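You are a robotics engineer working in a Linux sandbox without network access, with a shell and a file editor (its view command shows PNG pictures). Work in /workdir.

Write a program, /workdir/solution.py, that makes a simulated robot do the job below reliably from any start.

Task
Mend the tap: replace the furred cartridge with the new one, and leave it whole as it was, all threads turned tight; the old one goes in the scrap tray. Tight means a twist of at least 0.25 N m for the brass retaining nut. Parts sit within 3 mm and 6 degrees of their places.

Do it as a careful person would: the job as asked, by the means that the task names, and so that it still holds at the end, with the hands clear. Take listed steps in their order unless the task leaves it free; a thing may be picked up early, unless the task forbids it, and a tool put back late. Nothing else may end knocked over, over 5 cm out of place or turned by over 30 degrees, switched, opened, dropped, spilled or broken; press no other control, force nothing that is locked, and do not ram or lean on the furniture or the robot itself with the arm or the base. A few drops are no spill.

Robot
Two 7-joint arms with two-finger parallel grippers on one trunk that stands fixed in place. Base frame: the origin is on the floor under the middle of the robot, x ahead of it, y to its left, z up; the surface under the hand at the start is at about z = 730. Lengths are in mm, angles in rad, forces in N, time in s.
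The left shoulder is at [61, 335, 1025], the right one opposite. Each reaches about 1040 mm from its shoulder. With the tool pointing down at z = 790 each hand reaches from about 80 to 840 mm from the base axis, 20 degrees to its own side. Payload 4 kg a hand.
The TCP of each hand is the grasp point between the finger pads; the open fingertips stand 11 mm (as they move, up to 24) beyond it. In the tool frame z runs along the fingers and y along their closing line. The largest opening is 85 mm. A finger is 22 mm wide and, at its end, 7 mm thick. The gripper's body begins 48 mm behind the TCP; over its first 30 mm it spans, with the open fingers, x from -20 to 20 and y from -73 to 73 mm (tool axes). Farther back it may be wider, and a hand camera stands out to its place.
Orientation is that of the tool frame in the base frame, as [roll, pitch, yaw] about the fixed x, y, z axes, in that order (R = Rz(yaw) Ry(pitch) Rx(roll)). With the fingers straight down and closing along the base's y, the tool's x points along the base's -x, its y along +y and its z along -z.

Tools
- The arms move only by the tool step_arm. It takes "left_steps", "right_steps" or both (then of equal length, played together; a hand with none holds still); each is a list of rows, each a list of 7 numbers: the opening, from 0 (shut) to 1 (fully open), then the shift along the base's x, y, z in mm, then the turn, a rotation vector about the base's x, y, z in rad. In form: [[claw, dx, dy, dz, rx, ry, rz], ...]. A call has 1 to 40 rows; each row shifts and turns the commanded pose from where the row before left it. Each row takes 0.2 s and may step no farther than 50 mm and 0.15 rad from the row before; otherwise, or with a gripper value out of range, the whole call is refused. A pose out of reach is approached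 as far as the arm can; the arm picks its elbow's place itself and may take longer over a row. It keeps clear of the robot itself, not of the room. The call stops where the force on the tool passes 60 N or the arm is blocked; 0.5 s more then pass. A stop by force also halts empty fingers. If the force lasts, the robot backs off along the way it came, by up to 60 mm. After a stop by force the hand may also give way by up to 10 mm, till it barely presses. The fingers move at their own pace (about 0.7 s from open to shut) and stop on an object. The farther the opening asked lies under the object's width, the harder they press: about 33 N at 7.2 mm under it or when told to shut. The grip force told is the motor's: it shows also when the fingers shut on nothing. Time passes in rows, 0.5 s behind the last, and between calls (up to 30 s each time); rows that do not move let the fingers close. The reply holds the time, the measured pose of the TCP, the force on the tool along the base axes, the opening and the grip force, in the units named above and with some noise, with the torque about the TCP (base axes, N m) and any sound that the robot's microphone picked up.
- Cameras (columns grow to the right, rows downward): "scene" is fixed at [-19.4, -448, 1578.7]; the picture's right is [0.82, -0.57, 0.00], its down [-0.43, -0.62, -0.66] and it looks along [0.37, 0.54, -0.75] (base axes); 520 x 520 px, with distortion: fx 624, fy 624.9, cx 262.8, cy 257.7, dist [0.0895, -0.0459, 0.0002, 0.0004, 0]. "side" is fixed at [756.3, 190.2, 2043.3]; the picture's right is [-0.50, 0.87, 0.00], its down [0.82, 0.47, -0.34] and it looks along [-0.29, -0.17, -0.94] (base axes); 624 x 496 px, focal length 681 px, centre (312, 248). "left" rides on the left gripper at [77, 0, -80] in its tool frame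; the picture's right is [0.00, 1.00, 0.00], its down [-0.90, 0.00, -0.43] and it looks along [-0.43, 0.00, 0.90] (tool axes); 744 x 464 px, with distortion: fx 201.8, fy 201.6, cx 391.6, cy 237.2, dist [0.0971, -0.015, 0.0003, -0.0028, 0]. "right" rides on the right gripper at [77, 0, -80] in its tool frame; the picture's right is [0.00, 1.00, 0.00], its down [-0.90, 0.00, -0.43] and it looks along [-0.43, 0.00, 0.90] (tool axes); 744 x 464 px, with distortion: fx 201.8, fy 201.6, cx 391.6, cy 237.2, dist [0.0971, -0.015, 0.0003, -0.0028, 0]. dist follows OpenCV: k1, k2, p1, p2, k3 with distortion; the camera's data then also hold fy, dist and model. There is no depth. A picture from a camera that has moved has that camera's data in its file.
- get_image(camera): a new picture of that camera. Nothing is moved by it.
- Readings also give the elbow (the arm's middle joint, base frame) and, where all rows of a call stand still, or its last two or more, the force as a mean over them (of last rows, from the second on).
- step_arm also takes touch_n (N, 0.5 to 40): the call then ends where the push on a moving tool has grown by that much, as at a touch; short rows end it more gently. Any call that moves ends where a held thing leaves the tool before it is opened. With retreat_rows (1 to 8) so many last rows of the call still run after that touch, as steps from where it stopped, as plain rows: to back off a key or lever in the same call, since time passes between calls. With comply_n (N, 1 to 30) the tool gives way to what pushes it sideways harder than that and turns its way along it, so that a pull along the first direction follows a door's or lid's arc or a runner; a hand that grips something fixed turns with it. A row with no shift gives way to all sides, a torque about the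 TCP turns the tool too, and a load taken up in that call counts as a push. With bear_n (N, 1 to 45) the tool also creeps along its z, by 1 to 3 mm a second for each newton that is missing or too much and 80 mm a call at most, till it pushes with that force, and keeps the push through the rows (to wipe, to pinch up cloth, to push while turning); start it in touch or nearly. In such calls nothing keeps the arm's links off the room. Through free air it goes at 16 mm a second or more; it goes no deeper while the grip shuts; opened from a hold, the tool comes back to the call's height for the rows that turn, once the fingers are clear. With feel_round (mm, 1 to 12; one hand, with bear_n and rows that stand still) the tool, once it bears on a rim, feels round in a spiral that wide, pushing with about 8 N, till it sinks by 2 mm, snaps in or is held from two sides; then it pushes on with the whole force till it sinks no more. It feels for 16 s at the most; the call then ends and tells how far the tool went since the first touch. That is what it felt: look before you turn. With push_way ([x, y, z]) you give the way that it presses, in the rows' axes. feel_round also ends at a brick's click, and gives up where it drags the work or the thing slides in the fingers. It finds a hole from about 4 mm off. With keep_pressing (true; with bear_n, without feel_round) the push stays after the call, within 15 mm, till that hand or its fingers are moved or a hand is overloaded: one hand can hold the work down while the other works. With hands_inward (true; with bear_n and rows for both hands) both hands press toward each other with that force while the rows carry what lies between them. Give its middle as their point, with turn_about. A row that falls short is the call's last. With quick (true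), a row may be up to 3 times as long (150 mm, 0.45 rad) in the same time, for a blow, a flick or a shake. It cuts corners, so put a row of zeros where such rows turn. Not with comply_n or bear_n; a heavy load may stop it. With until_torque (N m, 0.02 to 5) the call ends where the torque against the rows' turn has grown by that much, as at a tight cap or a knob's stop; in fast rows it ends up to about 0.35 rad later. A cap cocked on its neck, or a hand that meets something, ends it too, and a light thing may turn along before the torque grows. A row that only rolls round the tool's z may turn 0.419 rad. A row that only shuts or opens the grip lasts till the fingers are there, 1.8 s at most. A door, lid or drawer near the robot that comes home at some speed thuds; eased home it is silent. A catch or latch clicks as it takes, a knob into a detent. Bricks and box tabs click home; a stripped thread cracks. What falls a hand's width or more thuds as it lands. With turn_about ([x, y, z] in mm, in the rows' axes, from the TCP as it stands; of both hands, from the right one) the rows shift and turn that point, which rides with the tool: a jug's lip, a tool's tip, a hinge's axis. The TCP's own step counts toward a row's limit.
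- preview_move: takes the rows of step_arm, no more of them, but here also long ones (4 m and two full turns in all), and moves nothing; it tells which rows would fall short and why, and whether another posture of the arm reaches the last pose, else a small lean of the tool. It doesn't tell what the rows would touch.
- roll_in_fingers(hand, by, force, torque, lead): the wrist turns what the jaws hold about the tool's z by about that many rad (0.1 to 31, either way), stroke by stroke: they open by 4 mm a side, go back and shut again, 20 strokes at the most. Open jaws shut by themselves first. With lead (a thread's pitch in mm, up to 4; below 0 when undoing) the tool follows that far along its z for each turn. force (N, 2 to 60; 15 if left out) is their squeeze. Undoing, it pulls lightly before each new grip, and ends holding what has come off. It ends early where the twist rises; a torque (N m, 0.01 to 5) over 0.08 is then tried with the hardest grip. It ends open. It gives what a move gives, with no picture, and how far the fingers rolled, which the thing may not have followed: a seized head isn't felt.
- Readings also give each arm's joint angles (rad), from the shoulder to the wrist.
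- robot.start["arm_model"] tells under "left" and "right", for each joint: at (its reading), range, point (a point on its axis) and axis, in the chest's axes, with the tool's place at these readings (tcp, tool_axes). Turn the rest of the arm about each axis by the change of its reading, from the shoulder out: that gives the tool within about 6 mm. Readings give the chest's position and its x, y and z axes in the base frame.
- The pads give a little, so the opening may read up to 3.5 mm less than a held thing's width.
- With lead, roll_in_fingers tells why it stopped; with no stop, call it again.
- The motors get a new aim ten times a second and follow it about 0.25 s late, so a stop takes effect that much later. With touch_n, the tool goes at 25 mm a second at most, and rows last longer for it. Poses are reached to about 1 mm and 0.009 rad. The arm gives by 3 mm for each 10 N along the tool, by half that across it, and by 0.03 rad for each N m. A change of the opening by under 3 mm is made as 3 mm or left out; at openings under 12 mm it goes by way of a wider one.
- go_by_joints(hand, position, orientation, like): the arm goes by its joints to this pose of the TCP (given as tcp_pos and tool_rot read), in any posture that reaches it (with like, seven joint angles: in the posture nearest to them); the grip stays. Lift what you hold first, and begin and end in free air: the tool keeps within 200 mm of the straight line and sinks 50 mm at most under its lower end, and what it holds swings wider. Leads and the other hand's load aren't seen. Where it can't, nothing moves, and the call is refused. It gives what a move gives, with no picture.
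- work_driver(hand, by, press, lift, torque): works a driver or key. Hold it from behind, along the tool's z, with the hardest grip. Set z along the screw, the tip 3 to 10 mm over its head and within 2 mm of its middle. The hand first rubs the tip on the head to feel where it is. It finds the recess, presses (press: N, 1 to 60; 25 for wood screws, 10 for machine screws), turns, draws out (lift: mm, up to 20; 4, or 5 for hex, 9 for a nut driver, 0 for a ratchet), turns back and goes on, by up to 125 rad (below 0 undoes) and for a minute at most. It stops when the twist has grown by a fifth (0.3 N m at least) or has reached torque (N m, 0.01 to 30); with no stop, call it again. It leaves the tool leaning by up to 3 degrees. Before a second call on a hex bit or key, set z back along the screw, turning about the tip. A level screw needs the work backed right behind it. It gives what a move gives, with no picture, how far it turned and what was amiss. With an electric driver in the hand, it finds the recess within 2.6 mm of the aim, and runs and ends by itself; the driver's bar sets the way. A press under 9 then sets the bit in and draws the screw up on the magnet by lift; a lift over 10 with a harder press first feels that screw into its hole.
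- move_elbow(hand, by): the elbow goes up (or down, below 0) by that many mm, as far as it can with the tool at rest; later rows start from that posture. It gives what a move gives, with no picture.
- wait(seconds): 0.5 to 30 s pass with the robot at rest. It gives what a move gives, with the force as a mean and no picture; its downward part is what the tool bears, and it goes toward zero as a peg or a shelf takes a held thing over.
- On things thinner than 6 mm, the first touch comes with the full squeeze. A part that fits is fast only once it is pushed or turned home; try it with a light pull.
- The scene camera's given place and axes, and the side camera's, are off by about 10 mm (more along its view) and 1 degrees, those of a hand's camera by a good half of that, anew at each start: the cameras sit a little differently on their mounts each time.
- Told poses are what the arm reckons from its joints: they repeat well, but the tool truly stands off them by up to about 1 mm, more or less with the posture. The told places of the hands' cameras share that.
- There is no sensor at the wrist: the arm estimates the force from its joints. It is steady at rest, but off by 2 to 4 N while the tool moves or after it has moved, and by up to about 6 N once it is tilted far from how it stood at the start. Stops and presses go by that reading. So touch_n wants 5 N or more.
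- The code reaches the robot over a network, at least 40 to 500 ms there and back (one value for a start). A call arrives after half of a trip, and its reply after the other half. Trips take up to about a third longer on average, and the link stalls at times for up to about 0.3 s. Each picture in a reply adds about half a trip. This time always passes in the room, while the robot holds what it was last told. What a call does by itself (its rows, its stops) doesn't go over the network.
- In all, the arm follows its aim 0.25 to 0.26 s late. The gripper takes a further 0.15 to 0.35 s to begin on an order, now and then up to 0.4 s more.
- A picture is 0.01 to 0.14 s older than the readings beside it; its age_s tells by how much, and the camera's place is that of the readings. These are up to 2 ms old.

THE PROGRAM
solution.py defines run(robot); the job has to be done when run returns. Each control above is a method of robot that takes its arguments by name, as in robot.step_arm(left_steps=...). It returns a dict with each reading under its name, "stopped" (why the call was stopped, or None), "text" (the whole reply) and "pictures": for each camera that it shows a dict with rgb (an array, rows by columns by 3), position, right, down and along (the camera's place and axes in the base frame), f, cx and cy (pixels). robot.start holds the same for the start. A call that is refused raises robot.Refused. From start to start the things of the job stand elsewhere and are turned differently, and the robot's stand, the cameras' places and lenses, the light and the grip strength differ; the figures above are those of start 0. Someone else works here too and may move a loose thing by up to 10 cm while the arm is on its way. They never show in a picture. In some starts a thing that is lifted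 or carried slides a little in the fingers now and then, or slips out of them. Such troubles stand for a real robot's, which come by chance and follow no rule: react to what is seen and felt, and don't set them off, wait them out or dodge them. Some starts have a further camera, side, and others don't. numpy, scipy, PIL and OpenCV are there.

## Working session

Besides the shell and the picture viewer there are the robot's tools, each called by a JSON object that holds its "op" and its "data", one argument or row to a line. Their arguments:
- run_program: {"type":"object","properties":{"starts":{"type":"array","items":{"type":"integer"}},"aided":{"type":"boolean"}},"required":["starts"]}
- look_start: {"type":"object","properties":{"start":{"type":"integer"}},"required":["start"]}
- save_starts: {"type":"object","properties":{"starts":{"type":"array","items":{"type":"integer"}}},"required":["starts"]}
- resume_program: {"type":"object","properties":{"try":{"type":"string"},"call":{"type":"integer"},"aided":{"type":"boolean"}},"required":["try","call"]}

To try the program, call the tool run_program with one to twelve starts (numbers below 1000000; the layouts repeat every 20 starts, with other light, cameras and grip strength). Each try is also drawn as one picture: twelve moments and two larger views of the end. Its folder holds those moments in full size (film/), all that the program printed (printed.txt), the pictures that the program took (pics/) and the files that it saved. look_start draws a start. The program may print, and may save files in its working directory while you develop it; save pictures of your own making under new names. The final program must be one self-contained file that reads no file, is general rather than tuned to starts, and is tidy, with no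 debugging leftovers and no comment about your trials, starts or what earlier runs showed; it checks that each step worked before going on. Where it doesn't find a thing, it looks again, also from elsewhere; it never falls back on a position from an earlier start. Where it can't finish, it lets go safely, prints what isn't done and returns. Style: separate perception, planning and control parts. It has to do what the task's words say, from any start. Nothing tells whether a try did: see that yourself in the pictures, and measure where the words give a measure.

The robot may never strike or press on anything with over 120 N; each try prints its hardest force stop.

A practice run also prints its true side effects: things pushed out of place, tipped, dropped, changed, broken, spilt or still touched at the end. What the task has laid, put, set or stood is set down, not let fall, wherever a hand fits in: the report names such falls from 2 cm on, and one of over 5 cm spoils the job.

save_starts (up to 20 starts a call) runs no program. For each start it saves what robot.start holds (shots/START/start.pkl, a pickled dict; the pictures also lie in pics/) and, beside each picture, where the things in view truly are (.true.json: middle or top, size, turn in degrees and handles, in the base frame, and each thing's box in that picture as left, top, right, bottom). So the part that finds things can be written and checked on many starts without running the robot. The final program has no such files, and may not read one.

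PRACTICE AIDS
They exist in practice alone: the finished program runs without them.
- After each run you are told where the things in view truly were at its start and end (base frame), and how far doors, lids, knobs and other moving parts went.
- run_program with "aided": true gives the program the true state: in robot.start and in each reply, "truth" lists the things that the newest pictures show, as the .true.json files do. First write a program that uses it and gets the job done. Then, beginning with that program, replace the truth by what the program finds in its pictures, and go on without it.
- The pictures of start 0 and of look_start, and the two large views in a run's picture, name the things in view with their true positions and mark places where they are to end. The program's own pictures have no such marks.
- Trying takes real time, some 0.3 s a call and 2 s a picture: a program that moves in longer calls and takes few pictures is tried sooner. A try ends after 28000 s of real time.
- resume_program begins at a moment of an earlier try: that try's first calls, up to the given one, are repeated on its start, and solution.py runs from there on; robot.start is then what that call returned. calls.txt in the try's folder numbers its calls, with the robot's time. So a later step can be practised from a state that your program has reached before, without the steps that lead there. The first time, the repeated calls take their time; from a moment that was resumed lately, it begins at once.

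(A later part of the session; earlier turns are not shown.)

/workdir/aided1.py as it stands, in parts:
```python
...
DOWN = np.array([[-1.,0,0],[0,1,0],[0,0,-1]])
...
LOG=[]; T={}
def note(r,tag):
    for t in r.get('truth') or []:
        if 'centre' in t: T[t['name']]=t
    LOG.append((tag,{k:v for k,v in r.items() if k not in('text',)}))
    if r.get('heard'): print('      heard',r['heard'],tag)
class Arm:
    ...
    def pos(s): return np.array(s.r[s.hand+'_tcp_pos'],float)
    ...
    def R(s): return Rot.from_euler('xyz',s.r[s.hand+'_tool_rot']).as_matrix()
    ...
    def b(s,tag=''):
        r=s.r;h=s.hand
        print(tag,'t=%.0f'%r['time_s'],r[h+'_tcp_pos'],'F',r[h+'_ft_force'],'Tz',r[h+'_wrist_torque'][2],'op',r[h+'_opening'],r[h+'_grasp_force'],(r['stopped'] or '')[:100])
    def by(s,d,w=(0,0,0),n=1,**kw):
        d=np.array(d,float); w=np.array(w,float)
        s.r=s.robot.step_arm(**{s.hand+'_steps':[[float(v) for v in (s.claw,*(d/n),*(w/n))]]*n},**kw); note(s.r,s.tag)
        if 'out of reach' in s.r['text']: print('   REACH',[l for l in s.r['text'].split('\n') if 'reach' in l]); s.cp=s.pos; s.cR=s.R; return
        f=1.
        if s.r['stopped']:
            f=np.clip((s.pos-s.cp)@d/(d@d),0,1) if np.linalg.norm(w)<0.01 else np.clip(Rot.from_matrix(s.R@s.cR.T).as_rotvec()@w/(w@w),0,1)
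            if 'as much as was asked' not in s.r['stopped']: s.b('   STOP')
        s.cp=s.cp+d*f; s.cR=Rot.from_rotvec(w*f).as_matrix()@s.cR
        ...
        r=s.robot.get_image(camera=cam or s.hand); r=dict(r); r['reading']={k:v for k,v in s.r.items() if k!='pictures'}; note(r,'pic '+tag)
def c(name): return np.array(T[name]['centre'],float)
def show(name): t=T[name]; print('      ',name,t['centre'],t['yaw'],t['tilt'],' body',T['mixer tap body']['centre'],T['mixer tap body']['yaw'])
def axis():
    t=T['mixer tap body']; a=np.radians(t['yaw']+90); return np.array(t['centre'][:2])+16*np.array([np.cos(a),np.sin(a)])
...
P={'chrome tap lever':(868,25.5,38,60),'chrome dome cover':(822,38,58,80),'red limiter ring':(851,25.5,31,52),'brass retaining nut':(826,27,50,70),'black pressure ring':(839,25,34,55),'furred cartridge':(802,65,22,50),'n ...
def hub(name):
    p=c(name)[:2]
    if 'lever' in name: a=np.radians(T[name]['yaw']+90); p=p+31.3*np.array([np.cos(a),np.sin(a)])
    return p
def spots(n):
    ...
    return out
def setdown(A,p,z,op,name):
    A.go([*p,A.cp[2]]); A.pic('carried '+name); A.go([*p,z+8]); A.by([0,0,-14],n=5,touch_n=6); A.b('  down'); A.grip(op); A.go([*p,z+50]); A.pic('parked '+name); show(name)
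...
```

View /workdir/view/a.png

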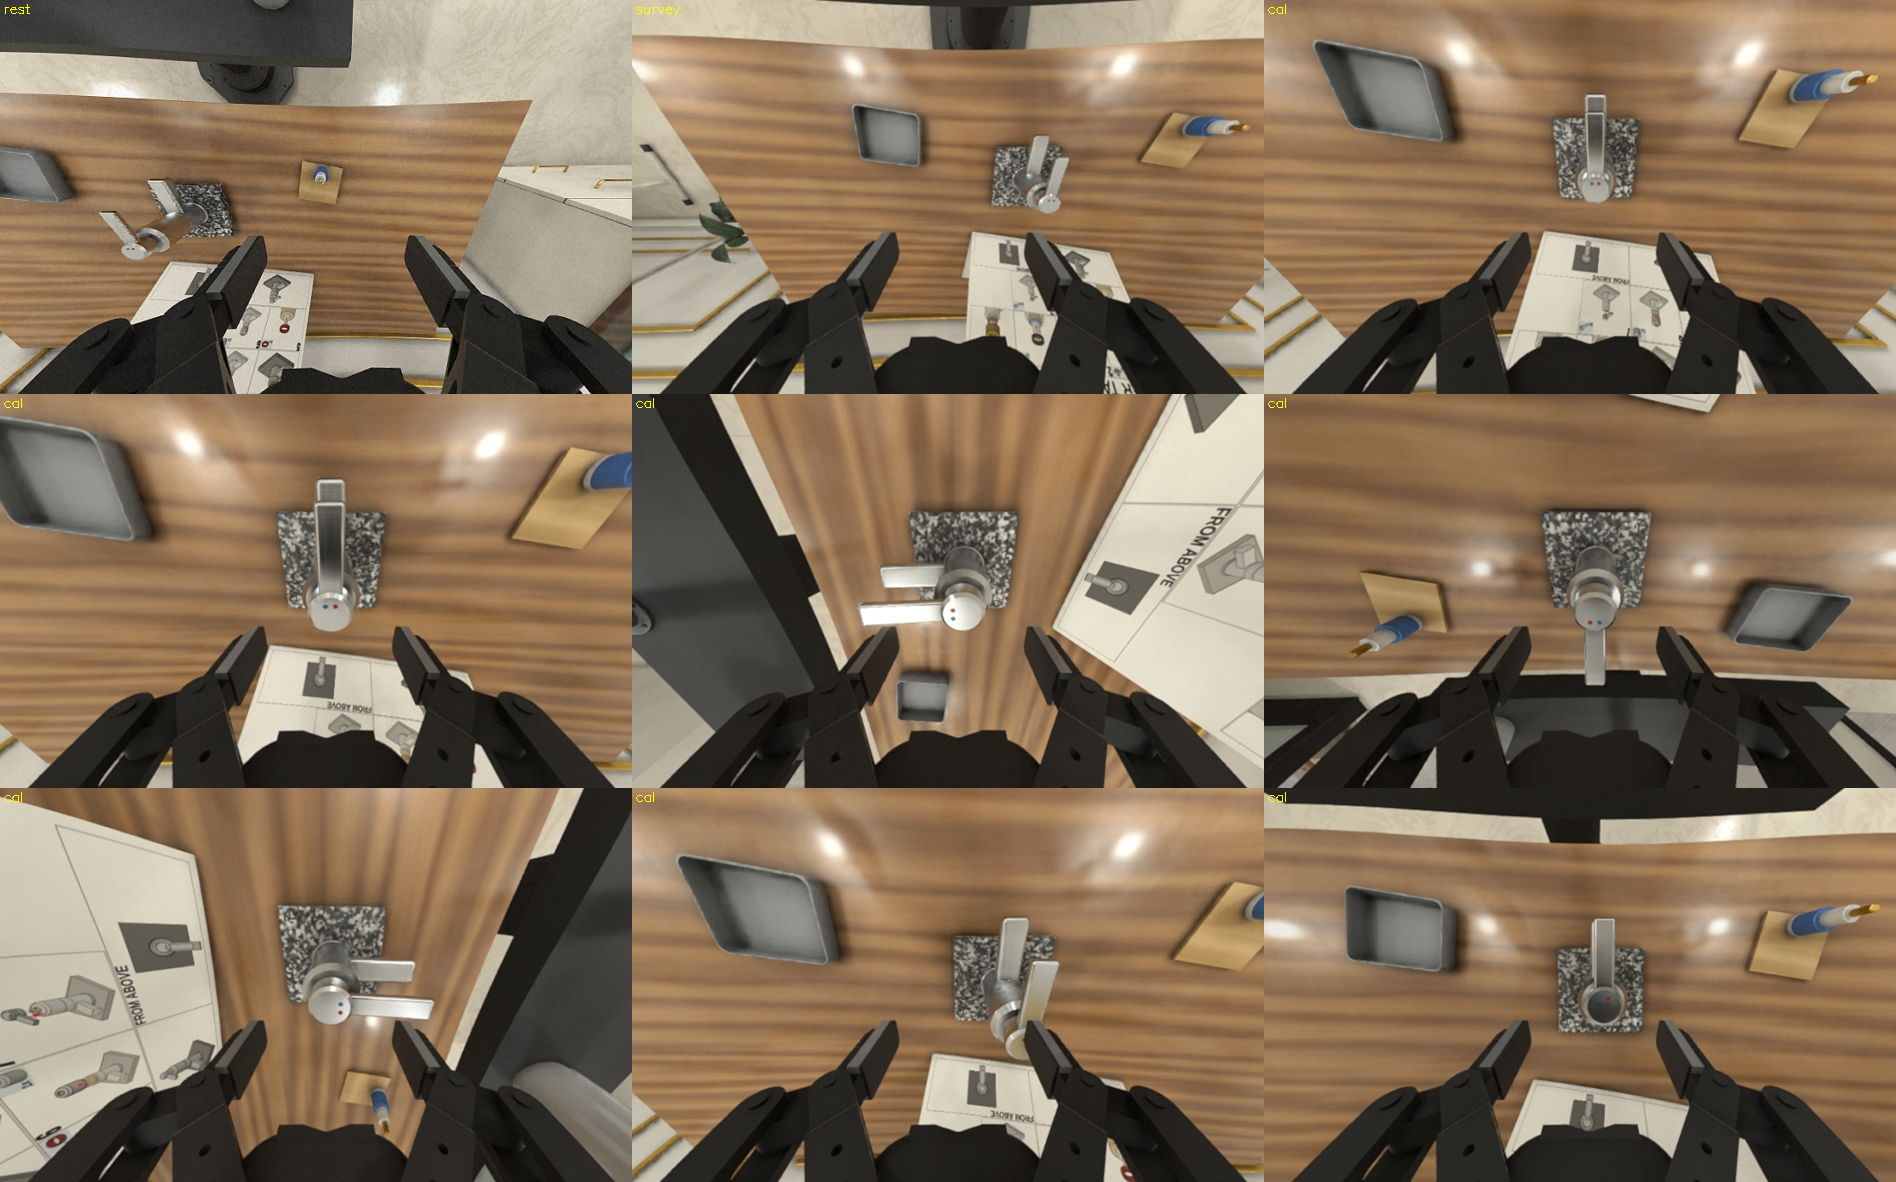

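```bash
cd /workdir && python3 - <<'EOF'
s=open('aided1.py').read()
a=s.index('    def by(s'); b=s.index('def c(name)')
s=s[:a]+'''    def rows(s,rows,**kw):
        s.r=s.robot.step_arm(**{s.hand+'_steps':[[float(v) for v in r] for r in rows]},**kw); note(s.r,s.tag)
        if 'out of reach' in s.r['text']: print('   REACH',[l for l in s.r['text'].split('\\n') if 'reach' in l])
        if s.r['stopped'] and 'asked' not in s.r['stopped']: s.b('   STOP')
    def by(s,d,w=(0,0,0),n=1,**kw): s.rows([[s.claw,*(np.array(d)/n),*(np.array(w)/n)]]*n,**kw)
    def go(s,*pts,R=None,step=45,**kw):
        rows=[]; p=s.pos; Rc=s.R
        for i,q in enumerate(pts):
            q=np.array(q,float); d=q-p
            w=np.zeros(3) if R is None else Rot.from_matrix(R@Rc.T).as_rotvec()
            n=max(1,int(np.ceil(max(np.linalg.norm(d)/step,np.linalg.norm(w)/0.14))))
            rows+=[[s.claw,*(d/n),*(w/n)]]*n; p=q
            if R is not None: Rc=R
        s.rows(rows,**kw)
    def fine(s,q,R=DOWN,first=14):
        q=np.array(q,float)
        s.go(q+[0,0,first],R=R,step=20); e=[s.pos[:2]-q[:2]]
        s.go(q+[0,0,first/2],R=R); e.append(s.pos[:2]-q[:2])
        s.go(q,R=R); e.append(s.pos-q); print('   fine',*[np.round(v,1) for v in e])
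    def spin(s,a,dz=0,**kw): s.by([0,0,dz],[0,0,a],int(np.ceil(abs(a)/0.4)),**kw)
    def grip(s,mm): s.claw=min(1,mm/85.); s.by([0,0,0])
    def pic(s,tag,cam=None):
        r=s.robot.get_image(camera=cam or s.hand); r=dict(r); r['reading']={k:v for k,v in s.r.items() if k!='pictures'}; note(r,'pic '+tag)
'''+s[b:s.index('def setdown')]+'''
def held(A,name):
    foot,h,w,op=P[name]
    if abs(A.op-w)>3: print('LOST',name,A.op); A.by([0,0,0],n=5); show(name); A.pic('lost '+name); A.pic('lost scene '+name,'scene'); show(name); return False
    return True
def setdown(A,p,z,op,name):
    A.go([*p,A.pos[2]],[*p,z+10],R=DOWN)
    if not held(A,name): return
    A.by([0,0,-16],n=5,touch_n=6); A.b('  down'); A.grip(op); A.go([*p,z+50]); A.pic('parked '+name); show(name)
def fetch(A,name):
  for attempt in range(3):
    foot,h,w,op=P[name]; A.tag='fetch '+name
    p=hub(name); A.claw=op/85
    A.go([*A.pos[:2],930],[*p,930],[*p,T[name]['foot_top_z'][0]+h+50],R=DOWN); A.pic('before '+name); show(name); p=hub(name); z=T[name]['foot_top_z'][0]+h
    if T[name]['tilt']>5: raise RuntimeError('not upright')
    A.go([*p,z+50]); p=hub(name); A.fine([*p,z])
    A.grip(0); A.b('  got'); A.pic('gripped '+name); A.go([*p,888+h]); show(name)
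    if not held(A,name): continue
    ax=axis()
    A.go([ax[0]+20,ax[1],888+h]); A.pic('over tap '+name); show(name)
    if held(A,name): return
def calviews(A):
    ax=axis(); sg=-1 if A.hand=='right' else 1
    A.go([*ax,1000],R=DOWN); A.pic('cal')
    A.go([*ax,925]); A.pic('cal')
    for k in range(2): A.spin(sg*np.pi/2); A.pic('cal')
    A.spin(-sg*np.pi)
def run(robot):
    try: job(robot)
    except Exception as e: print('FAILED',repr(e))
    pickle.dump(LOG,open('log.pkl','wb'))
def press(A,name,op,z):
    ax=axis(); A.go([*ax,z+8]); A.grip(op); A.by([0,0,-12],n=4,touch_n=6); A.b('  tip touch'); tot=0
    for k in range(10):
        d=9 if k==0 else 3; tot+=d
        A.by([0,0,-d],n=2); print('%.1f@%.1f'%(A.r['right_ft_force'][2],A.pos[2]),end=' ')
        if A.r.get('heard') or A.r['right_ft_force'][2]>45: break
    print(); A.by([0,0,tot+15],n=3); show(name)
def job(robot):
    note(robot.start,'start')
    L=Arm(robot,'left'); A=Arm(robot,'right')
    L.go([330,430,1080],R=DOWN); L.pic('rest')
    ax=axis()
    A.go([ax[0]-60,ax[1]-150,1080],R=DOWN); A.pic('survey')
    calviews(A)
    order=list(P)[:6]; sp=spots(5); print(sp)
    for i,name in enumerate(order):
        foot,h,w,op=P[name]; A.tag='take '+name; print(name)
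        A.claw=op/85; A.go([*A.pos[:2],930],[*axis(),930],R=DOWN); A.pic('ontap '+name); ax=axis()
        A.fine([*ax,foot+h])
        if 'nut' in name:
            j7=A.r['right_joint angles'][6]; A.spin(-2.6-j7)
            for k in range(4):
                A.grip(0); A.spin(5.1,1.22); A.b('  undo'); show(name)
                if k<3: A.grip(op); A.spin(-5.1)
            h=A.pos[2]-830.5
        else: A.grip(0); A.b('  grip')
        if i<2:
            for k in range(10):
                A.by([0,0,2.5]); print('%.1f'%A.r['right_ft_force'][2],end=' ')
                if A.r.get('heard'): break
            print()
        A.go([*A.pos[:2],888+h],step=15); A.b('  up'); A.pic('lifted off '+name); show(name)
        if not held(A,name): continue
        setdown(A,sp[i] if i<5 else c('scrap tray')[:2],(730 if i<5 else 734)+h,op,name)
    name='new cartridge'
    A.go([*A.pos[:2],930],[330,-430,1080])
    fetch(L,name)
    L.fine([*axis(),906]); L.by([0,0,-45],n=15,touch_n=8); L.b('  in'); L.grip(55); L.by([0,0,63],n=3); L.pic('seated '+name); show(name); L.go([330,430,1080])
    for name in order[4::-1]:
        foot,h,w,op=P[name]; print(name)
        fetch(A,name); A.tag='put '+name; ax=axis()
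        A.fine([*ax,(882 if 'lever' in name else 864)+h],first=10)
        d=foot+h-A.pos[2]-5
        A.by([0,0,d],n=int(np.ceil(-d/3)),touch_n=7); A.b('  touch'); show(name)
        if 'nut' in name:
            for k in range(5):
                A.grip(0); A.by([0,0,-1])
                A.spin(-5.0,-1.2,until_torque=0.45)
                A.b('  turn'); show(name)
                if A.r['stopped']: break
                A.grip(op); A.spin(5.0,1)
            for q in range(4): A.spin(-0.03); print('   tz',A.r['right_wrist_torque'][2],T[name]['yaw'])
        A.grip(op)
        if 'dome' in name: press(A,name,28,868.5+24)
        if 'lever' in name: press(A,name,10,895.5+24)
        A.go([*ax,930])
        if 'nut' in name: A.spin(2.2-A.r['right_joint angles'][6])
        A.go(A.pos,R=DOWN); A.pic('seated '+name); show(name)
    A.go([330,-430,1080])
'''
open('solution.py','w').write(s)
EOF
cp solution.py aided2.py
```

```text
(no output)
```

{"op": "run_program", "data": {
  "starts": [2,6,8,11,19],
  "aided": true
}}

```text
start 2: the program ran to its end; ended at 235 s after 133 calls; force stops 0; side effects: mt dome on the floor; picture: runs/016_start2/film.png
truly, at the start (base frame, mm): new cartridge middle [367.0, 184.0, 769.0], turned 95.0 degrees; chrome dome cover middle [531.0, -70.0, 845.0], turned -90.0 degrees; chrome tap lever middle [500.0, -70.0, 881.0], turned -90.0 degrees; scrap tray top [505.0, -385.0, 734.0], turned -85.0 degrees; spares board middle [499.0, 164.0, 734.0], turned -71.0 degrees; mixer tap body middle [515.0, -70.0, 783.0], turned -90.0 degrees; scrap tray middle [505.0, -385.0, 744.0], turned -85.0 degrees
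truly, at the end (base frame, mm): new cartridge middle [531.0, -70.0, 841.0], turned 92.0 degrees; black pressure ring middle [433.0, -35.0, 734.0], turned 87.0 degrees; red limiter ring middle [391.0, -180.0, 734.0], turned -91.0 degrees; brass retaining nut middle [332.0, -80.0, 742.0], turned -36.0 degrees; chrome dome cover middle [185.0, 255.0, 22.0], turned 57.0 degrees; chrome tap lever middle [490.0, -230.0, 743.0], turned -91.0 degrees; furred cartridge middle [506.0, -385.0, 773.0], turned -89.0 degrees; scrap tray top [505.0, -385.0, 734.0], turned -85.0 degrees; mixer tap body middle [515.0, -70.0, 783.0], turned -90.0 degrees; spares board middle [499.0, 164.0, 734.0], turned -71.0 degrees; scrap tray middle [505.0, -385.0, 744.0], turned -85.0 degrees; mixer tap leaflet middle [817.0, -116.0, 863.0], turned -78.0 degrees
 commanded 
       brass retaining nut [332.0, -80.0, 742.0] -36.0 0  body [515.0, -70.0, 783.0] -90.0
black pressure ring
   fine [-0.6 -0.5] [0.4 0.8] [-0.1 -0.9  0.1]
  grip t=168 [531.0, -70.8, 864.4] F [0.8, -1.4, 1.0] Tz 0.03 op 34.7 39.5 
  up t=170 [531.1, -70.4, 913.6] F [-1.0, -2.2, -1.7] Tz -0.09 op 34.7 39.7 
       black pressure ring [531.0, -71.0, 892.0] -90.0 0  body [515.0, -70.0, 783.0] -90.0
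   REACH ['right hand out of reach, approached as far as the arm can: row 3 (row 3: joint 1 at its end (1 is at the shoulder); short by 31.0 mm and 0.0 rad)']
  down t=173 [433.2, -33.8, 897.1] F [0.7, 0.5, 0.7] Tz -0.06 op 34.7 39.8 
      heard thud take black pressure ring
   REACH ['right hand out of reach, approached as far as the arm can: row 1 (row 1: joint 1 at its end (1 is at the shoulder); short by 36.0 mm and 0.0 rad)']
       black pressure ring [433.0, -35.0, 734.0] 87.0 180  body [515.0, -70.0, 783.0] -90.0
furred cartridge
   fine [-0.4  0.5] [0.5 0.4] [-0.9 -0.6 -0.2]
  grip t=185 [530.2, -70.6, 866.9] F [1.2, -1.6, 0.0] Tz -0.04 op 22.0 39.5 
  up t=188 [531.2, -71.1, 952.7] F [1.0, -0.3, -1.2] Tz -0.02 op 22.0 39.4 
       furred cartridge [532.0, -71.0, 927.0] -90.0 0  body [515.0, -70.0, 783.0] -90.0
  down t=194 [505.3, -385.1, 798.9] F [1.5, -1.7, 0.6] Tz -0.07 op 22.0 40.3 stopped in row 5 (right hand): the force on the tool changed by as much as was asked; the commanded 
       furred cartridge [506.0, -385.0, 773.0] -89.0 0  body [515.0, -70.0, 783.0] -90.0
       new cartridge [368.0, 188.0, 769.0] 92.0 0  body [515.0, -70.0, 783.0] -90.0
   fine [-0.3 -0.3] [0.2 0.4] [ 0.2 -0.4  0.3]
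  got t=211 [368.3, 187.5, 795.6] F [0.6, -0.1, 2.7] Tz 0.02 op 22.0 39.5 
       new cartridge [368.0, 189.0, 928.0] 92.0 0  body [515.0, -70.0, 783.0] -90.0
       new cartridge [551.0, -70.0, 927.0] 92.0 0  body [515.0, -70.0, 783.0] -90.0
   fine [0.6 0. ] [-0.1  0. ] [ 0.4 -0.7  0.9]
  in t=224 [531.1, -70.3, 867.2] F [1.4, 1.1, 2.4] Tz 0.12 op 22.0 40.1 stopped in row 15 (left hand): the force on the tool changed by as much as was asked; the commanded 
       new cartridge [531.0, -70.0, 841.0] 92.0 0  body [515.0, -70.0, 783.0] -90.0
black pressure ring
   REACH ['right hand out of reach, approached as far as the arm can: row 17 (row 17: joint 1 at its end (1 is at the shoulder); short by 40.0 mm and 0.0 rad)']
       black pressure ring [433.0, -35.0, 734.0] 87.0 180  body [515.0, -70.0, 783.0] -90.0
FAILED RuntimeError('not upright')

start 6: the program ran to its end; ended at 380 s after 263 calls; force stops 0; side effects: none; picture: runs/016_start6/film.png
truly, at the start (base frame, mm): new cartridge middle [419.0, 389.0, 769.0], turned -72.0 degrees; chrome dome cover middle [431.0, -20.0, 845.0], turned -90.0 degrees; chrome tap lever middle [400.0, -20.0, 881.0], turned -90.0 degrees; scrap tray top [303.0, -336.0, 734.0], turned -86.0 degrees; mixer tap body middle [415.0, -20.0, 783.0], turned -90.0 degrees; spares board middle [401.0, 287.0, 734.0], turned -105.0 degrees; mixer tap leaflet middle [719.0, -121.0, 863.0], turned -82.0 degrees; scrap tray middle [303.0, -336.0, 744.0], turned -86.0 degrees
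truly, at the end (base frame, mm): new cartridge middle [431.0, -20.0, 841.0], turned -72.0 degrees; black pressure ring middle [431.0, -20.0, 843.0], turned -90.0 degrees; red limiter ring middle [431.0, -19.0, 855.0], turned -90.0 degrees; brass retaining nut middle [431.0, -20.0, 838.0], turned -46.0 degrees; chrome dome cover middle [431.0, -20.0, 845.0], turned -91.0 degrees; chrome tap lever middle [400.0, -20.0, 881.0], turned -91.0 degrees; furred cartridge middle [303.0, -336.0, 773.0], turned -91.0 degrees; scrap tray top [303.0, -336.0, 734.0], turned -86.0 degrees; scrap tray middle [303.0, -336.0, 744.0], turned -86.0 degrees; spares board middle [401.0, 287.0, 734.0], turned -105.0 degrees
5.0] -90.0 0  body [415.0, -20.0, 783.0] -90.0
chrome dome cover
       chrome dome cover [421.0, 140.0, 752.0] -90.0 0  body [415.0, -20.0, 783.0] -90.0
   fine [-0.5  0.4] [-0.1 -0.1] [ 0.6 -0.2 -0.4]
  got t=326 [420.8, 140.3, 767.9] F [0.8, 1.6, 1.5] Tz -0.01 op 58.0 35.4 
       chrome dome cover [421.0, 140.0, 910.0] -90.0 0  body [415.0, -20.0, 783.0] -90.0
       chrome dome cover [451.0, -19.0, 911.0] -90.0 0  body [415.0, -20.0, 783.0] -90.0
   fine [-0.5 -0.3] [0.  0.2] [ 0.2 -0.8  0.3]
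  touch t=338 [431.3, -20.5, 861.4] F [0.3, -1.4, 3.1] Tz 0.12 op 58.0 36.3 stopped in row 16 (right hand): the force on the tool changed by as much as was asked; the commanded
       chrome dome cover [431.0, -20.0, 846.0] -91.0 0  body [415.0, -20.0, 783.0] -90.0
  tip touch t=344 [431.2, -20.0, 891.4] F [0.0, -0.1, 2.7] Tz 0.09 op 28.3 0.0 stopped in row 4 (right hand): the force on the tool changed by as much as was asked; the commanded 
19.0@890.6       heard snap put chrome dome cover
22.4@889.8 
   STOP t=348 [430.9, -20.1, 906.1] F [-0.9, 1.2, 0.2] Tz -0.07 op 24.1 0.2 stopped in row 3 (right hand): the held thing left the tool; the commanded pose is now the measured 
       chrome dome cover [431.0, -20.0, 845.0] -91.0 0  body [415.0, -20.0, 783.0] -90.0
       chrome dome cover [431.0, -20.0, 845.0] -91.0 0  body [415.0, -20.0, 783.0] -90.0
chrome tap lever
       chrome tap lever [389.0, -180.0, 743.0] -90.0 0  body [415.0, -20.0, 783.0] -90.0
   fine [-0.6  0. ] [0.4 0.3] [-0.3 -0.6  0. ]
  got t=357 [420.6, -180.4, 755.3] F [-1.1, -0.2, 2.6] Tz 0.01 op 38.0 35.8 
       chrome tap lever [388.0, -180.0, 902.0] -90.0 0  body [415.0, -20.0, 783.0] -90.0
       chrome tap lever [421.0, -20.0, 901.0] -90.0 0  body [415.0, -20.0, 783.0] -90.0
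   fine [-0.9 -0.2] [0.3 0.6] [-0.2 -0.2 -0.3]
  touch t=366 [430.9, -20.0, 894.5] F [0.2, 1.3, 3.0] Tz 0.07 op 38.0 35.7 stopped in row 7 (right hand): the force on the tool changed by as much as was asked; the commanded 
       chrome tap lever [400.0, -20.0, 883.0] -90.0 0  body [415.0, -20.0, 783.0] -90.0
  tip touch t=372 [431.1, -20.3, 916.7] F [0.0, 1.5, 5.0] Tz 0.17 op 10.0 0.0 stopped in row 4 (right hand): the force on the tool changed by as much as was asked; the commanded 
21.4@916.5       heard snap put chrome tap lever
24.4@915.3 
       chrome tap lever [400.0, -20.0, 881.0] -91.0 0  body [415.0, -20.0, 783.0] -90.0
       chrome tap lever [400.0, -20.0, 881.0] -91.0 0  body [415.0, -20.0, 783.0] -90.0

start 8: the program ran to its end; ended at 392 s after 265 calls; force stops 0; side effects: none; picture: runs/016_start8/film.png
truly, at the start (base frame, mm): new cartridge middle [576.0, 320.0, 769.0], turned -19.0 degrees; chrome dome cover middle [531.0, 80.0, 845.0], turned -90.0 degrees; chrome tap lever middle [500.0, 80.0, 881.0], turned -90.0 degrees; scrap tray top [465.0, -201.0, 734.0], turned -54.0 degrees; spares board middle [455.0, 322.0, 734.0], turned -63.0 degrees; mixer tap body middle [515.0, 80.0, 783.0], turned -90.0 degrees; scrap tray middle [465.0, -201.0, 744.0], turned -54.0 degrees; mixer tap leaflet middle [792.0, 37.0, 863.0], turned -99.0 degrees
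truly, at the end (base frame, mm): new cartridge middle [531.0, 80.0, 841.0], turned -19.0 degrees; black pressure ring middle [531.0, 80.0, 843.0], turned -93.0 degrees; red limiter ring middle [531.0, 80.0, 855.0], turned -90.0 degrees; brass retaining nut middle [531.0, 80.0, 838.0], turned -46.0 degrees; chrome dome cover middle [531.0, 80.0, 845.0], turned -90.0 degrees; chrome tap lever middle [500.0, 78.0, 881.0], turned -87.0 degrees; furred cartridge middle [465.0, -202.0, 773.0], turned -90.0 degrees; scrap tray top [465.0, -201.0, 734.0], turned -54.0 degrees; spares board middle [455.0, 322.0, 734.0], turned -63.0 degrees; scrap tray middle [465.0, -201.0, 744.0], turned -54.0 degrees
 0.5 -0.6]
  touch t=323 [530.6, 80.3, 876.2] F [-0.4, -2.2, 6.1] Tz 0.14 op 31.5 43.1 
       red limiter ring [531.0, 80.0, 855.0] -90.0 0  body [515.0, 80.0, 783.0] -90.0
       red limiter ring [531.0, 80.0, 855.0] -90.0 0  body [515.0, 80.0, 783.0] -90.0
chrome dome cover
       chrome dome cover [430.0, -50.0, 752.0] -90.0 0  body [515.0, 80.0, 783.0] -90.0
   fine [0.6 0.3] [-0.7  0. ] [ 0.6 -0.1  0.3]
  got t=336 [430.4, -50.4, 768.4] F [1.2, 0.2, 0.9] Tz -0.07 op 58.1 42.3 
       chrome dome cover [430.0, -50.0, 911.0] -89.0 0  body [515.0, 80.0, 783.0] -90.0
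       chrome dome cover [550.0, 80.0, 910.0] -90.0 0  body [515.0, 80.0, 783.0] -90.0
   fine [-0.7 -0.2] [0.8 0.2] [-0.8  0.1 -0.6]
  touch t=347 [531.4, 79.8, 861.4] F [0.8, -0.1, 0.7] Tz 0.14 op 58.1 42.5 stopped in row 16 (right hand): the force on the tool changed by as much as was asked; the commanded
       chrome dome cover [531.0, 80.0, 846.0] -89.0 0  body [515.0, 80.0, 783.0] -90.0
  tip touch t=352 [531.2, 79.8, 890.3] F [-0.6, -0.2, 3.6] Tz 0.24 op 28.9 0.9 
      heard snap put chrome dome cover
15.4@889.2 
   STOP t=355 [531.3, 79.3, 903.2] F [0.6, -0.5, -0.3] Tz 0.19 op 28.9 0.3 stopped in row 3 (right hand): the held thing left the tool; the commanded pose is now the measured 
       chrome dome cover [531.0, 80.0, 845.0] -90.0 0  body [515.0, 80.0, 783.0] -90.0
       chrome dome cover [531.0, 80.0, 845.0] -90.0 0  body [515.0, 80.0, 783.0] -90.0
chrome tap lever
       chrome tap lever [529.0, -81.0, 743.0] -90.0 0  body [515.0, 80.0, 783.0] -90.0
   fine [-0.8  0.3] [ 1.4 -0.1] [-0.2 -0.2  0.5]
  got t=366 [560.0, -80.9, 755.7] F [-0.2, -1.0, -0.4] Tz 0.18 op 38.0 43.0 
       chrome tap lever [529.0, -82.0, 901.0] -90.0 0  body [515.0, 80.0, 783.0] -90.0
       chrome tap lever [520.0, 80.0, 901.0] -90.0 0  body [515.0, 80.0, 783.0] -90.0
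   fine [-0.2  0.3] [-0.4  0. ] [ 1.  -0.4  0.6]
  touch t=375 [531.0, 80.5, 904.0] F [0.4, -0.4, -0.8] Tz 0.17 op 38.0 42.7 stopped in row 4 (right hand): the force on the tool changed by as much as was asked; the commanded 
       chrome tap lever [500.0, 80.0, 892.0] -90.0 1  body [515.0, 80.0, 783.0] -90.0
  tip touch t=380 [531.4, 79.7, 916.2] F [0.5, 1.2, 0.8] Tz 0.3 op 9.9 0.2 
14.8@916.0 17.4@915.9 21.6@915.8       heard snap put chrome tap lever
23.6@914.5 
       chrome tap lever [500.0, 78.0, 881.0] -87.0 0  body [515.0, 80.0, 783.0] -90.0
       chrome tap lever [500.0, 78.0, 881.0] -87.0 0  body [515.0, 80.0, 783.0] -90.0

start 11: the program ran to its end; ended at 368 s after 262 calls; force stops 0; side effects: none; picture: runs/016_start11/film.png
truly, at the start (base frame, mm): new cartridge middle [308.0, 319.0, 769.0], turned -158.0 degrees; chrome dome cover middle [481.0, -20.0, 845.0], turned -90.0 degrees; chrome tap lever middle [450.0, -20.0, 881.0], turned -90.0 degrees; scrap tray top [337.0, -271.0, 734.0], turned -76.0 degrees; spares board middle [509.0, 208.0, 734.0], turned -91.0 degrees; scrap tray middle [337.0, -271.0, 744.0], turned -76.0 degrees; mixer tap leaflet middle [734.0, -117.0, 863.0], turned -83.0 degrees; mixer tap body middle [465.0, -20.0, 783.0], turned -90.0 degrees
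truly, at the end (base frame, mm): new cartridge middle [481.0, -20.0, 841.0], turned -158.0 degrees; black pressure ring middle [482.0, -20.0, 843.0], turned -91.0 degrees; red limiter ring middle [481.0, -20.0, 855.0], turned -90.0 degrees; brass retaining nut middle [481.0, -20.0, 838.0], turned -48.0 degrees; chrome dome cover middle [481.0, -20.0, 845.0], turned -90.0 degrees; chrome tap lever middle [450.0, -20.0, 881.0], turned -90.0 degrees; furred cartridge middle [337.0, -271.0, 773.0], turned -90.0 degrees; scrap tray top [337.0, -271.0, 734.0], turned -76.0 degrees; scrap tray middle [337.0, -271.0, 744.0], turned -76.0 degrees; spares board middle [509.0, 208.0, 734.0], turned -91.0 degrees
body [465.0, -20.0, 783.0] -90.0
chrome dome cover
       chrome dome cover [402.0, 119.0, 752.0] -90.0 0  body [465.0, -20.0, 783.0] -90.0
   fine [-0.4 -0.4] [-0.1  0.2] [ 0.3  0.4 -0.2]
  got t=318 [402.5, 119.1, 767.8] F [0.3, -1.8, 0.8] Tz -0.04 op 58.0 37.9 
       chrome dome cover [402.0, 120.0, 912.0] -90.0 0  body [465.0, -20.0, 783.0] -90.0
       chrome dome cover [501.0, -21.0, 910.0] -90.0 0  body [465.0, -20.0, 783.0] -90.0
   fine [ 0.5 -0.7] [-0.8  0.2] [ 0.5  0.9 -0.1]
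  touch t=328 [481.5, -19.3, 860.9] F [-0.3, -1.0, 0.8] Tz -0.04 op 58.0 37.6 stopped in row 16 (right hand): the force on the tool changed by as much as was asked; the commanded
       chrome dome cover [481.0, -19.0, 846.0] -90.0 0  body [465.0, -20.0, 783.0] -90.0
  tip touch t=333 [480.2, -20.0, 891.2] F [0.2, -1.0, 2.1] Tz -0.1 op 28.1 0.1 stopped in row 4 (right hand): the force on the tool changed by as much as was asked; the commanded 
16.8@890.4       heard snap put chrome dome cover
19.4@889.6 
   STOP t=337 [481.1, -20.3, 905.6] F [-0.7, 0.2, -0.7] Tz -0.05 op 28.1 0.4 stopped in row 3 (right hand): the held thing left the tool; the commanded pose is now the measured 
       chrome dome cover [481.0, -20.0, 845.0] -90.0 0  body [465.0, -20.0, 783.0] -90.0
       chrome dome cover [481.0, -20.0, 845.0] -90.0 0  body [465.0, -20.0, 783.0] -90.0
chrome tap lever
       chrome tap lever [440.0, -180.0, 743.0] -90.0 0  body [465.0, -20.0, 783.0] -90.0
   fine [-0.5  0.3] [ 0.9 -0.4] [-1.1 -0.3 -0.3]
  got t=346 [470.6, -180.3, 755.5] F [0.2, -0.2, -0.2] Tz -0.04 op 38.0 37.2 
       chrome tap lever [441.0, -180.0, 902.0] -90.0 0  body [465.0, -20.0, 783.0] -90.0
       chrome tap lever [471.0, -19.0, 901.0] -90.0 0  body [465.0, -20.0, 783.0] -90.0
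   fine [ 0.3 -0.5] [-0.7  0.4] [ 0.3  0.1 -0.1]
  touch t=354 [480.5, -19.9, 894.5] F [-0.2, -0.5, 1.3] Tz -0.08 op 38.0 37.6 stopped in row 6 (right hand): the force on the tool changed by as much as was asked; the commanded 
       chrome tap lever [450.0, -20.0, 882.0] -90.0 0  body [465.0, -20.0, 783.0] -90.0
  tip touch t=359 [480.5, -20.3, 916.6] F [1.0, -0.5, 1.0] Tz -0.1 op 9.6 0.0 stopped in row 4 (right hand): the force on the tool changed by as much as was asked; the commanded 
16.3@916.1       heard snap put chrome tap lever
19.5@915.3 
       chrome tap lever [450.0, -20.0, 881.0] -90.0 0  body [465.0, -20.0, 783.0] -90.0
       chrome tap lever [450.0, -20.0, 881.0] -90.0 0  body [465.0, -20.0, 783.0] -90.0

start 19: the program ran to its end; ended at 370 s after 261 calls; force stops 0; side effects: none; picture: runs/016_start19/film.png
truly, at the start (base frame, mm): new cartridge middle [455.0, 315.0, 777.0], turned -128.0 degrees; chrome dome cover middle [481.0, -20.0, 845.0], turned -90.0 degrees; chrome tap lever middle [450.0, -20.0, 881.0], turned -90.0 degrees; scrap tray top [464.0, -338.0, 734.0], turned -87.0 degrees; scrap tray middle [464.0, -338.0, 744.0], turned -87.0 degrees; mixer tap body middle [465.0, -20.0, 783.0], turned -90.0 degrees; spares board middle [486.0, 294.0, 734.0], turned -109.0 degrees
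truly, at the end (base frame, mm): new cartridge middle [481.0, -20.0, 841.0], turned -128.0 degrees; black pressure ring middle [482.0, -20.0, 843.0], turned -91.0 degrees; red limiter ring middle [481.0, -20.0, 855.0], turned -90.0 degrees; brass retaining nut middle [481.0, -20.0, 838.0], turned -47.0 degrees; chrome dome cover middle [481.0, -20.0, 845.0], turned -90.0 degrees; chrome tap lever middle [450.0, -19.0, 881.0], turned -91.0 degrees; furred cartridge middle [466.0, -339.0, 773.0], turned -90.0 degrees; scrap tray top [464.0, -338.0, 734.0], turned -87.0 degrees; scrap tray middle [464.0, -338.0, 744.0], turned -87.0 degrees; spares board middle [486.0, 294.0, 734.0], turned -109.0 degrees
0.1, 876.2] F [-1.5, -1.1, 1.4] Tz 0.02 op 31.5 35.0 stopped in row 7 (right hand): the force on the tool changed by as much as was asked; the commanded 
       red limiter ring [481.0, -20.0, 855.0] -90.0 0  body [465.0, -20.0, 783.0] -90.0
       red limiter ring [481.0, -20.0, 855.0] -90.0 0  body [465.0, -20.0, 783.0] -90.0
chrome dome cover
       chrome dome cover [472.0, 140.0, 752.0] -90.0 0  body [465.0, -20.0, 783.0] -90.0
   fine [0.5 0. ] [-0.8  0. ] [ 0.5 -0.4  0.4]
  got t=319 [472.5, 139.6, 768.5] F [-0.5, 0.0, 0.3] Tz 0.02 op 58.1 35.3 
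       chrome dome cover [472.0, 140.0, 911.0] -90.0 0  body [465.0, -20.0, 783.0] -90.0
       chrome dome cover [501.0, -20.0, 909.0] -90.0 0  body [465.0, -20.0, 783.0] -90.0
   fine [ 0.5 -0.5] [-0.4  0.2] [-0.1  0.1 -0.4]
  touch t=329 [481.4, -20.2, 861.8] F [-0.1, -0.4, 1.4] Tz -0.09 op 58.1 35.6 stopped in row 16 (right hand): the force on the tool changed by as much as was asked; the commanded
       chrome dome cover [481.0, -20.0, 846.0] -90.0 0  body [465.0, -20.0, 783.0] -90.0
  tip touch t=335 [481.2, -19.4, 891.0] F [-1.2, -0.3, 1.9] Tz 0.0 op 28.3 0.0 stopped in row 4 (right hand): the force on the tool changed by as much as was asked; the commanded 
16.4@890.3       heard snap put chrome dome cover
21.8@890.9 
       chrome dome cover [481.0, -20.0, 845.0] -90.0 0  body [465.0, -20.0, 783.0] -90.0
       chrome dome cover [481.0, -20.0, 845.0] -90.0 0  body [465.0, -20.0, 783.0] -90.0
chrome tap lever
       chrome tap lever [439.0, -180.0, 743.0] -90.0 0  body [465.0, -20.0, 783.0] -90.0
   fine [-0.2  0.7] [ 0.2 -0.2] [ 0.   0.2 -0.3]
  got t=348 [470.3, -179.7, 755.2] F [-0.8, 1.4, 1.3] Tz 0.04 op 38.1 35.8 
       chrome tap lever [439.0, -180.0, 902.0] -90.0 0  body [465.0, -20.0, 783.0] -90.0
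       chrome tap lever [469.0, -21.0, 901.0] -90.0 0  body [465.0, -20.0, 783.0] -90.0
   fine [0.5 1.3] [-0.1 -0.5] [-0.1 -0.5  0.2]
  touch t=358 [481.4, -20.0, 894.6] F [-0.6, 0.7, 0.1] Tz -0.09 op 38.1 35.1 stopped in row 7 (right hand): the force on the tool changed by as much as was asked; the commanded 
       chrome tap lever [450.0, -20.0, 882.0] -90.0 0  body [465.0, -20.0, 783.0] -90.0
  tip touch t=363 [480.4, -19.3, 916.7] F [-0.4, 0.0, 3.4] Tz 0.13 op 9.4 0.1 
      heard snap put chrome tap lever
15.9@915.5 
       chrome tap lever [450.0, -19.0, 881.0] -91.0 0  body [465.0, -20.0, 783.0] -90.0
       chrome tap lever [450.0, -19.0, 881.0] -91.0 0  body [465.0, -20.0, 783.0] -90.0
```

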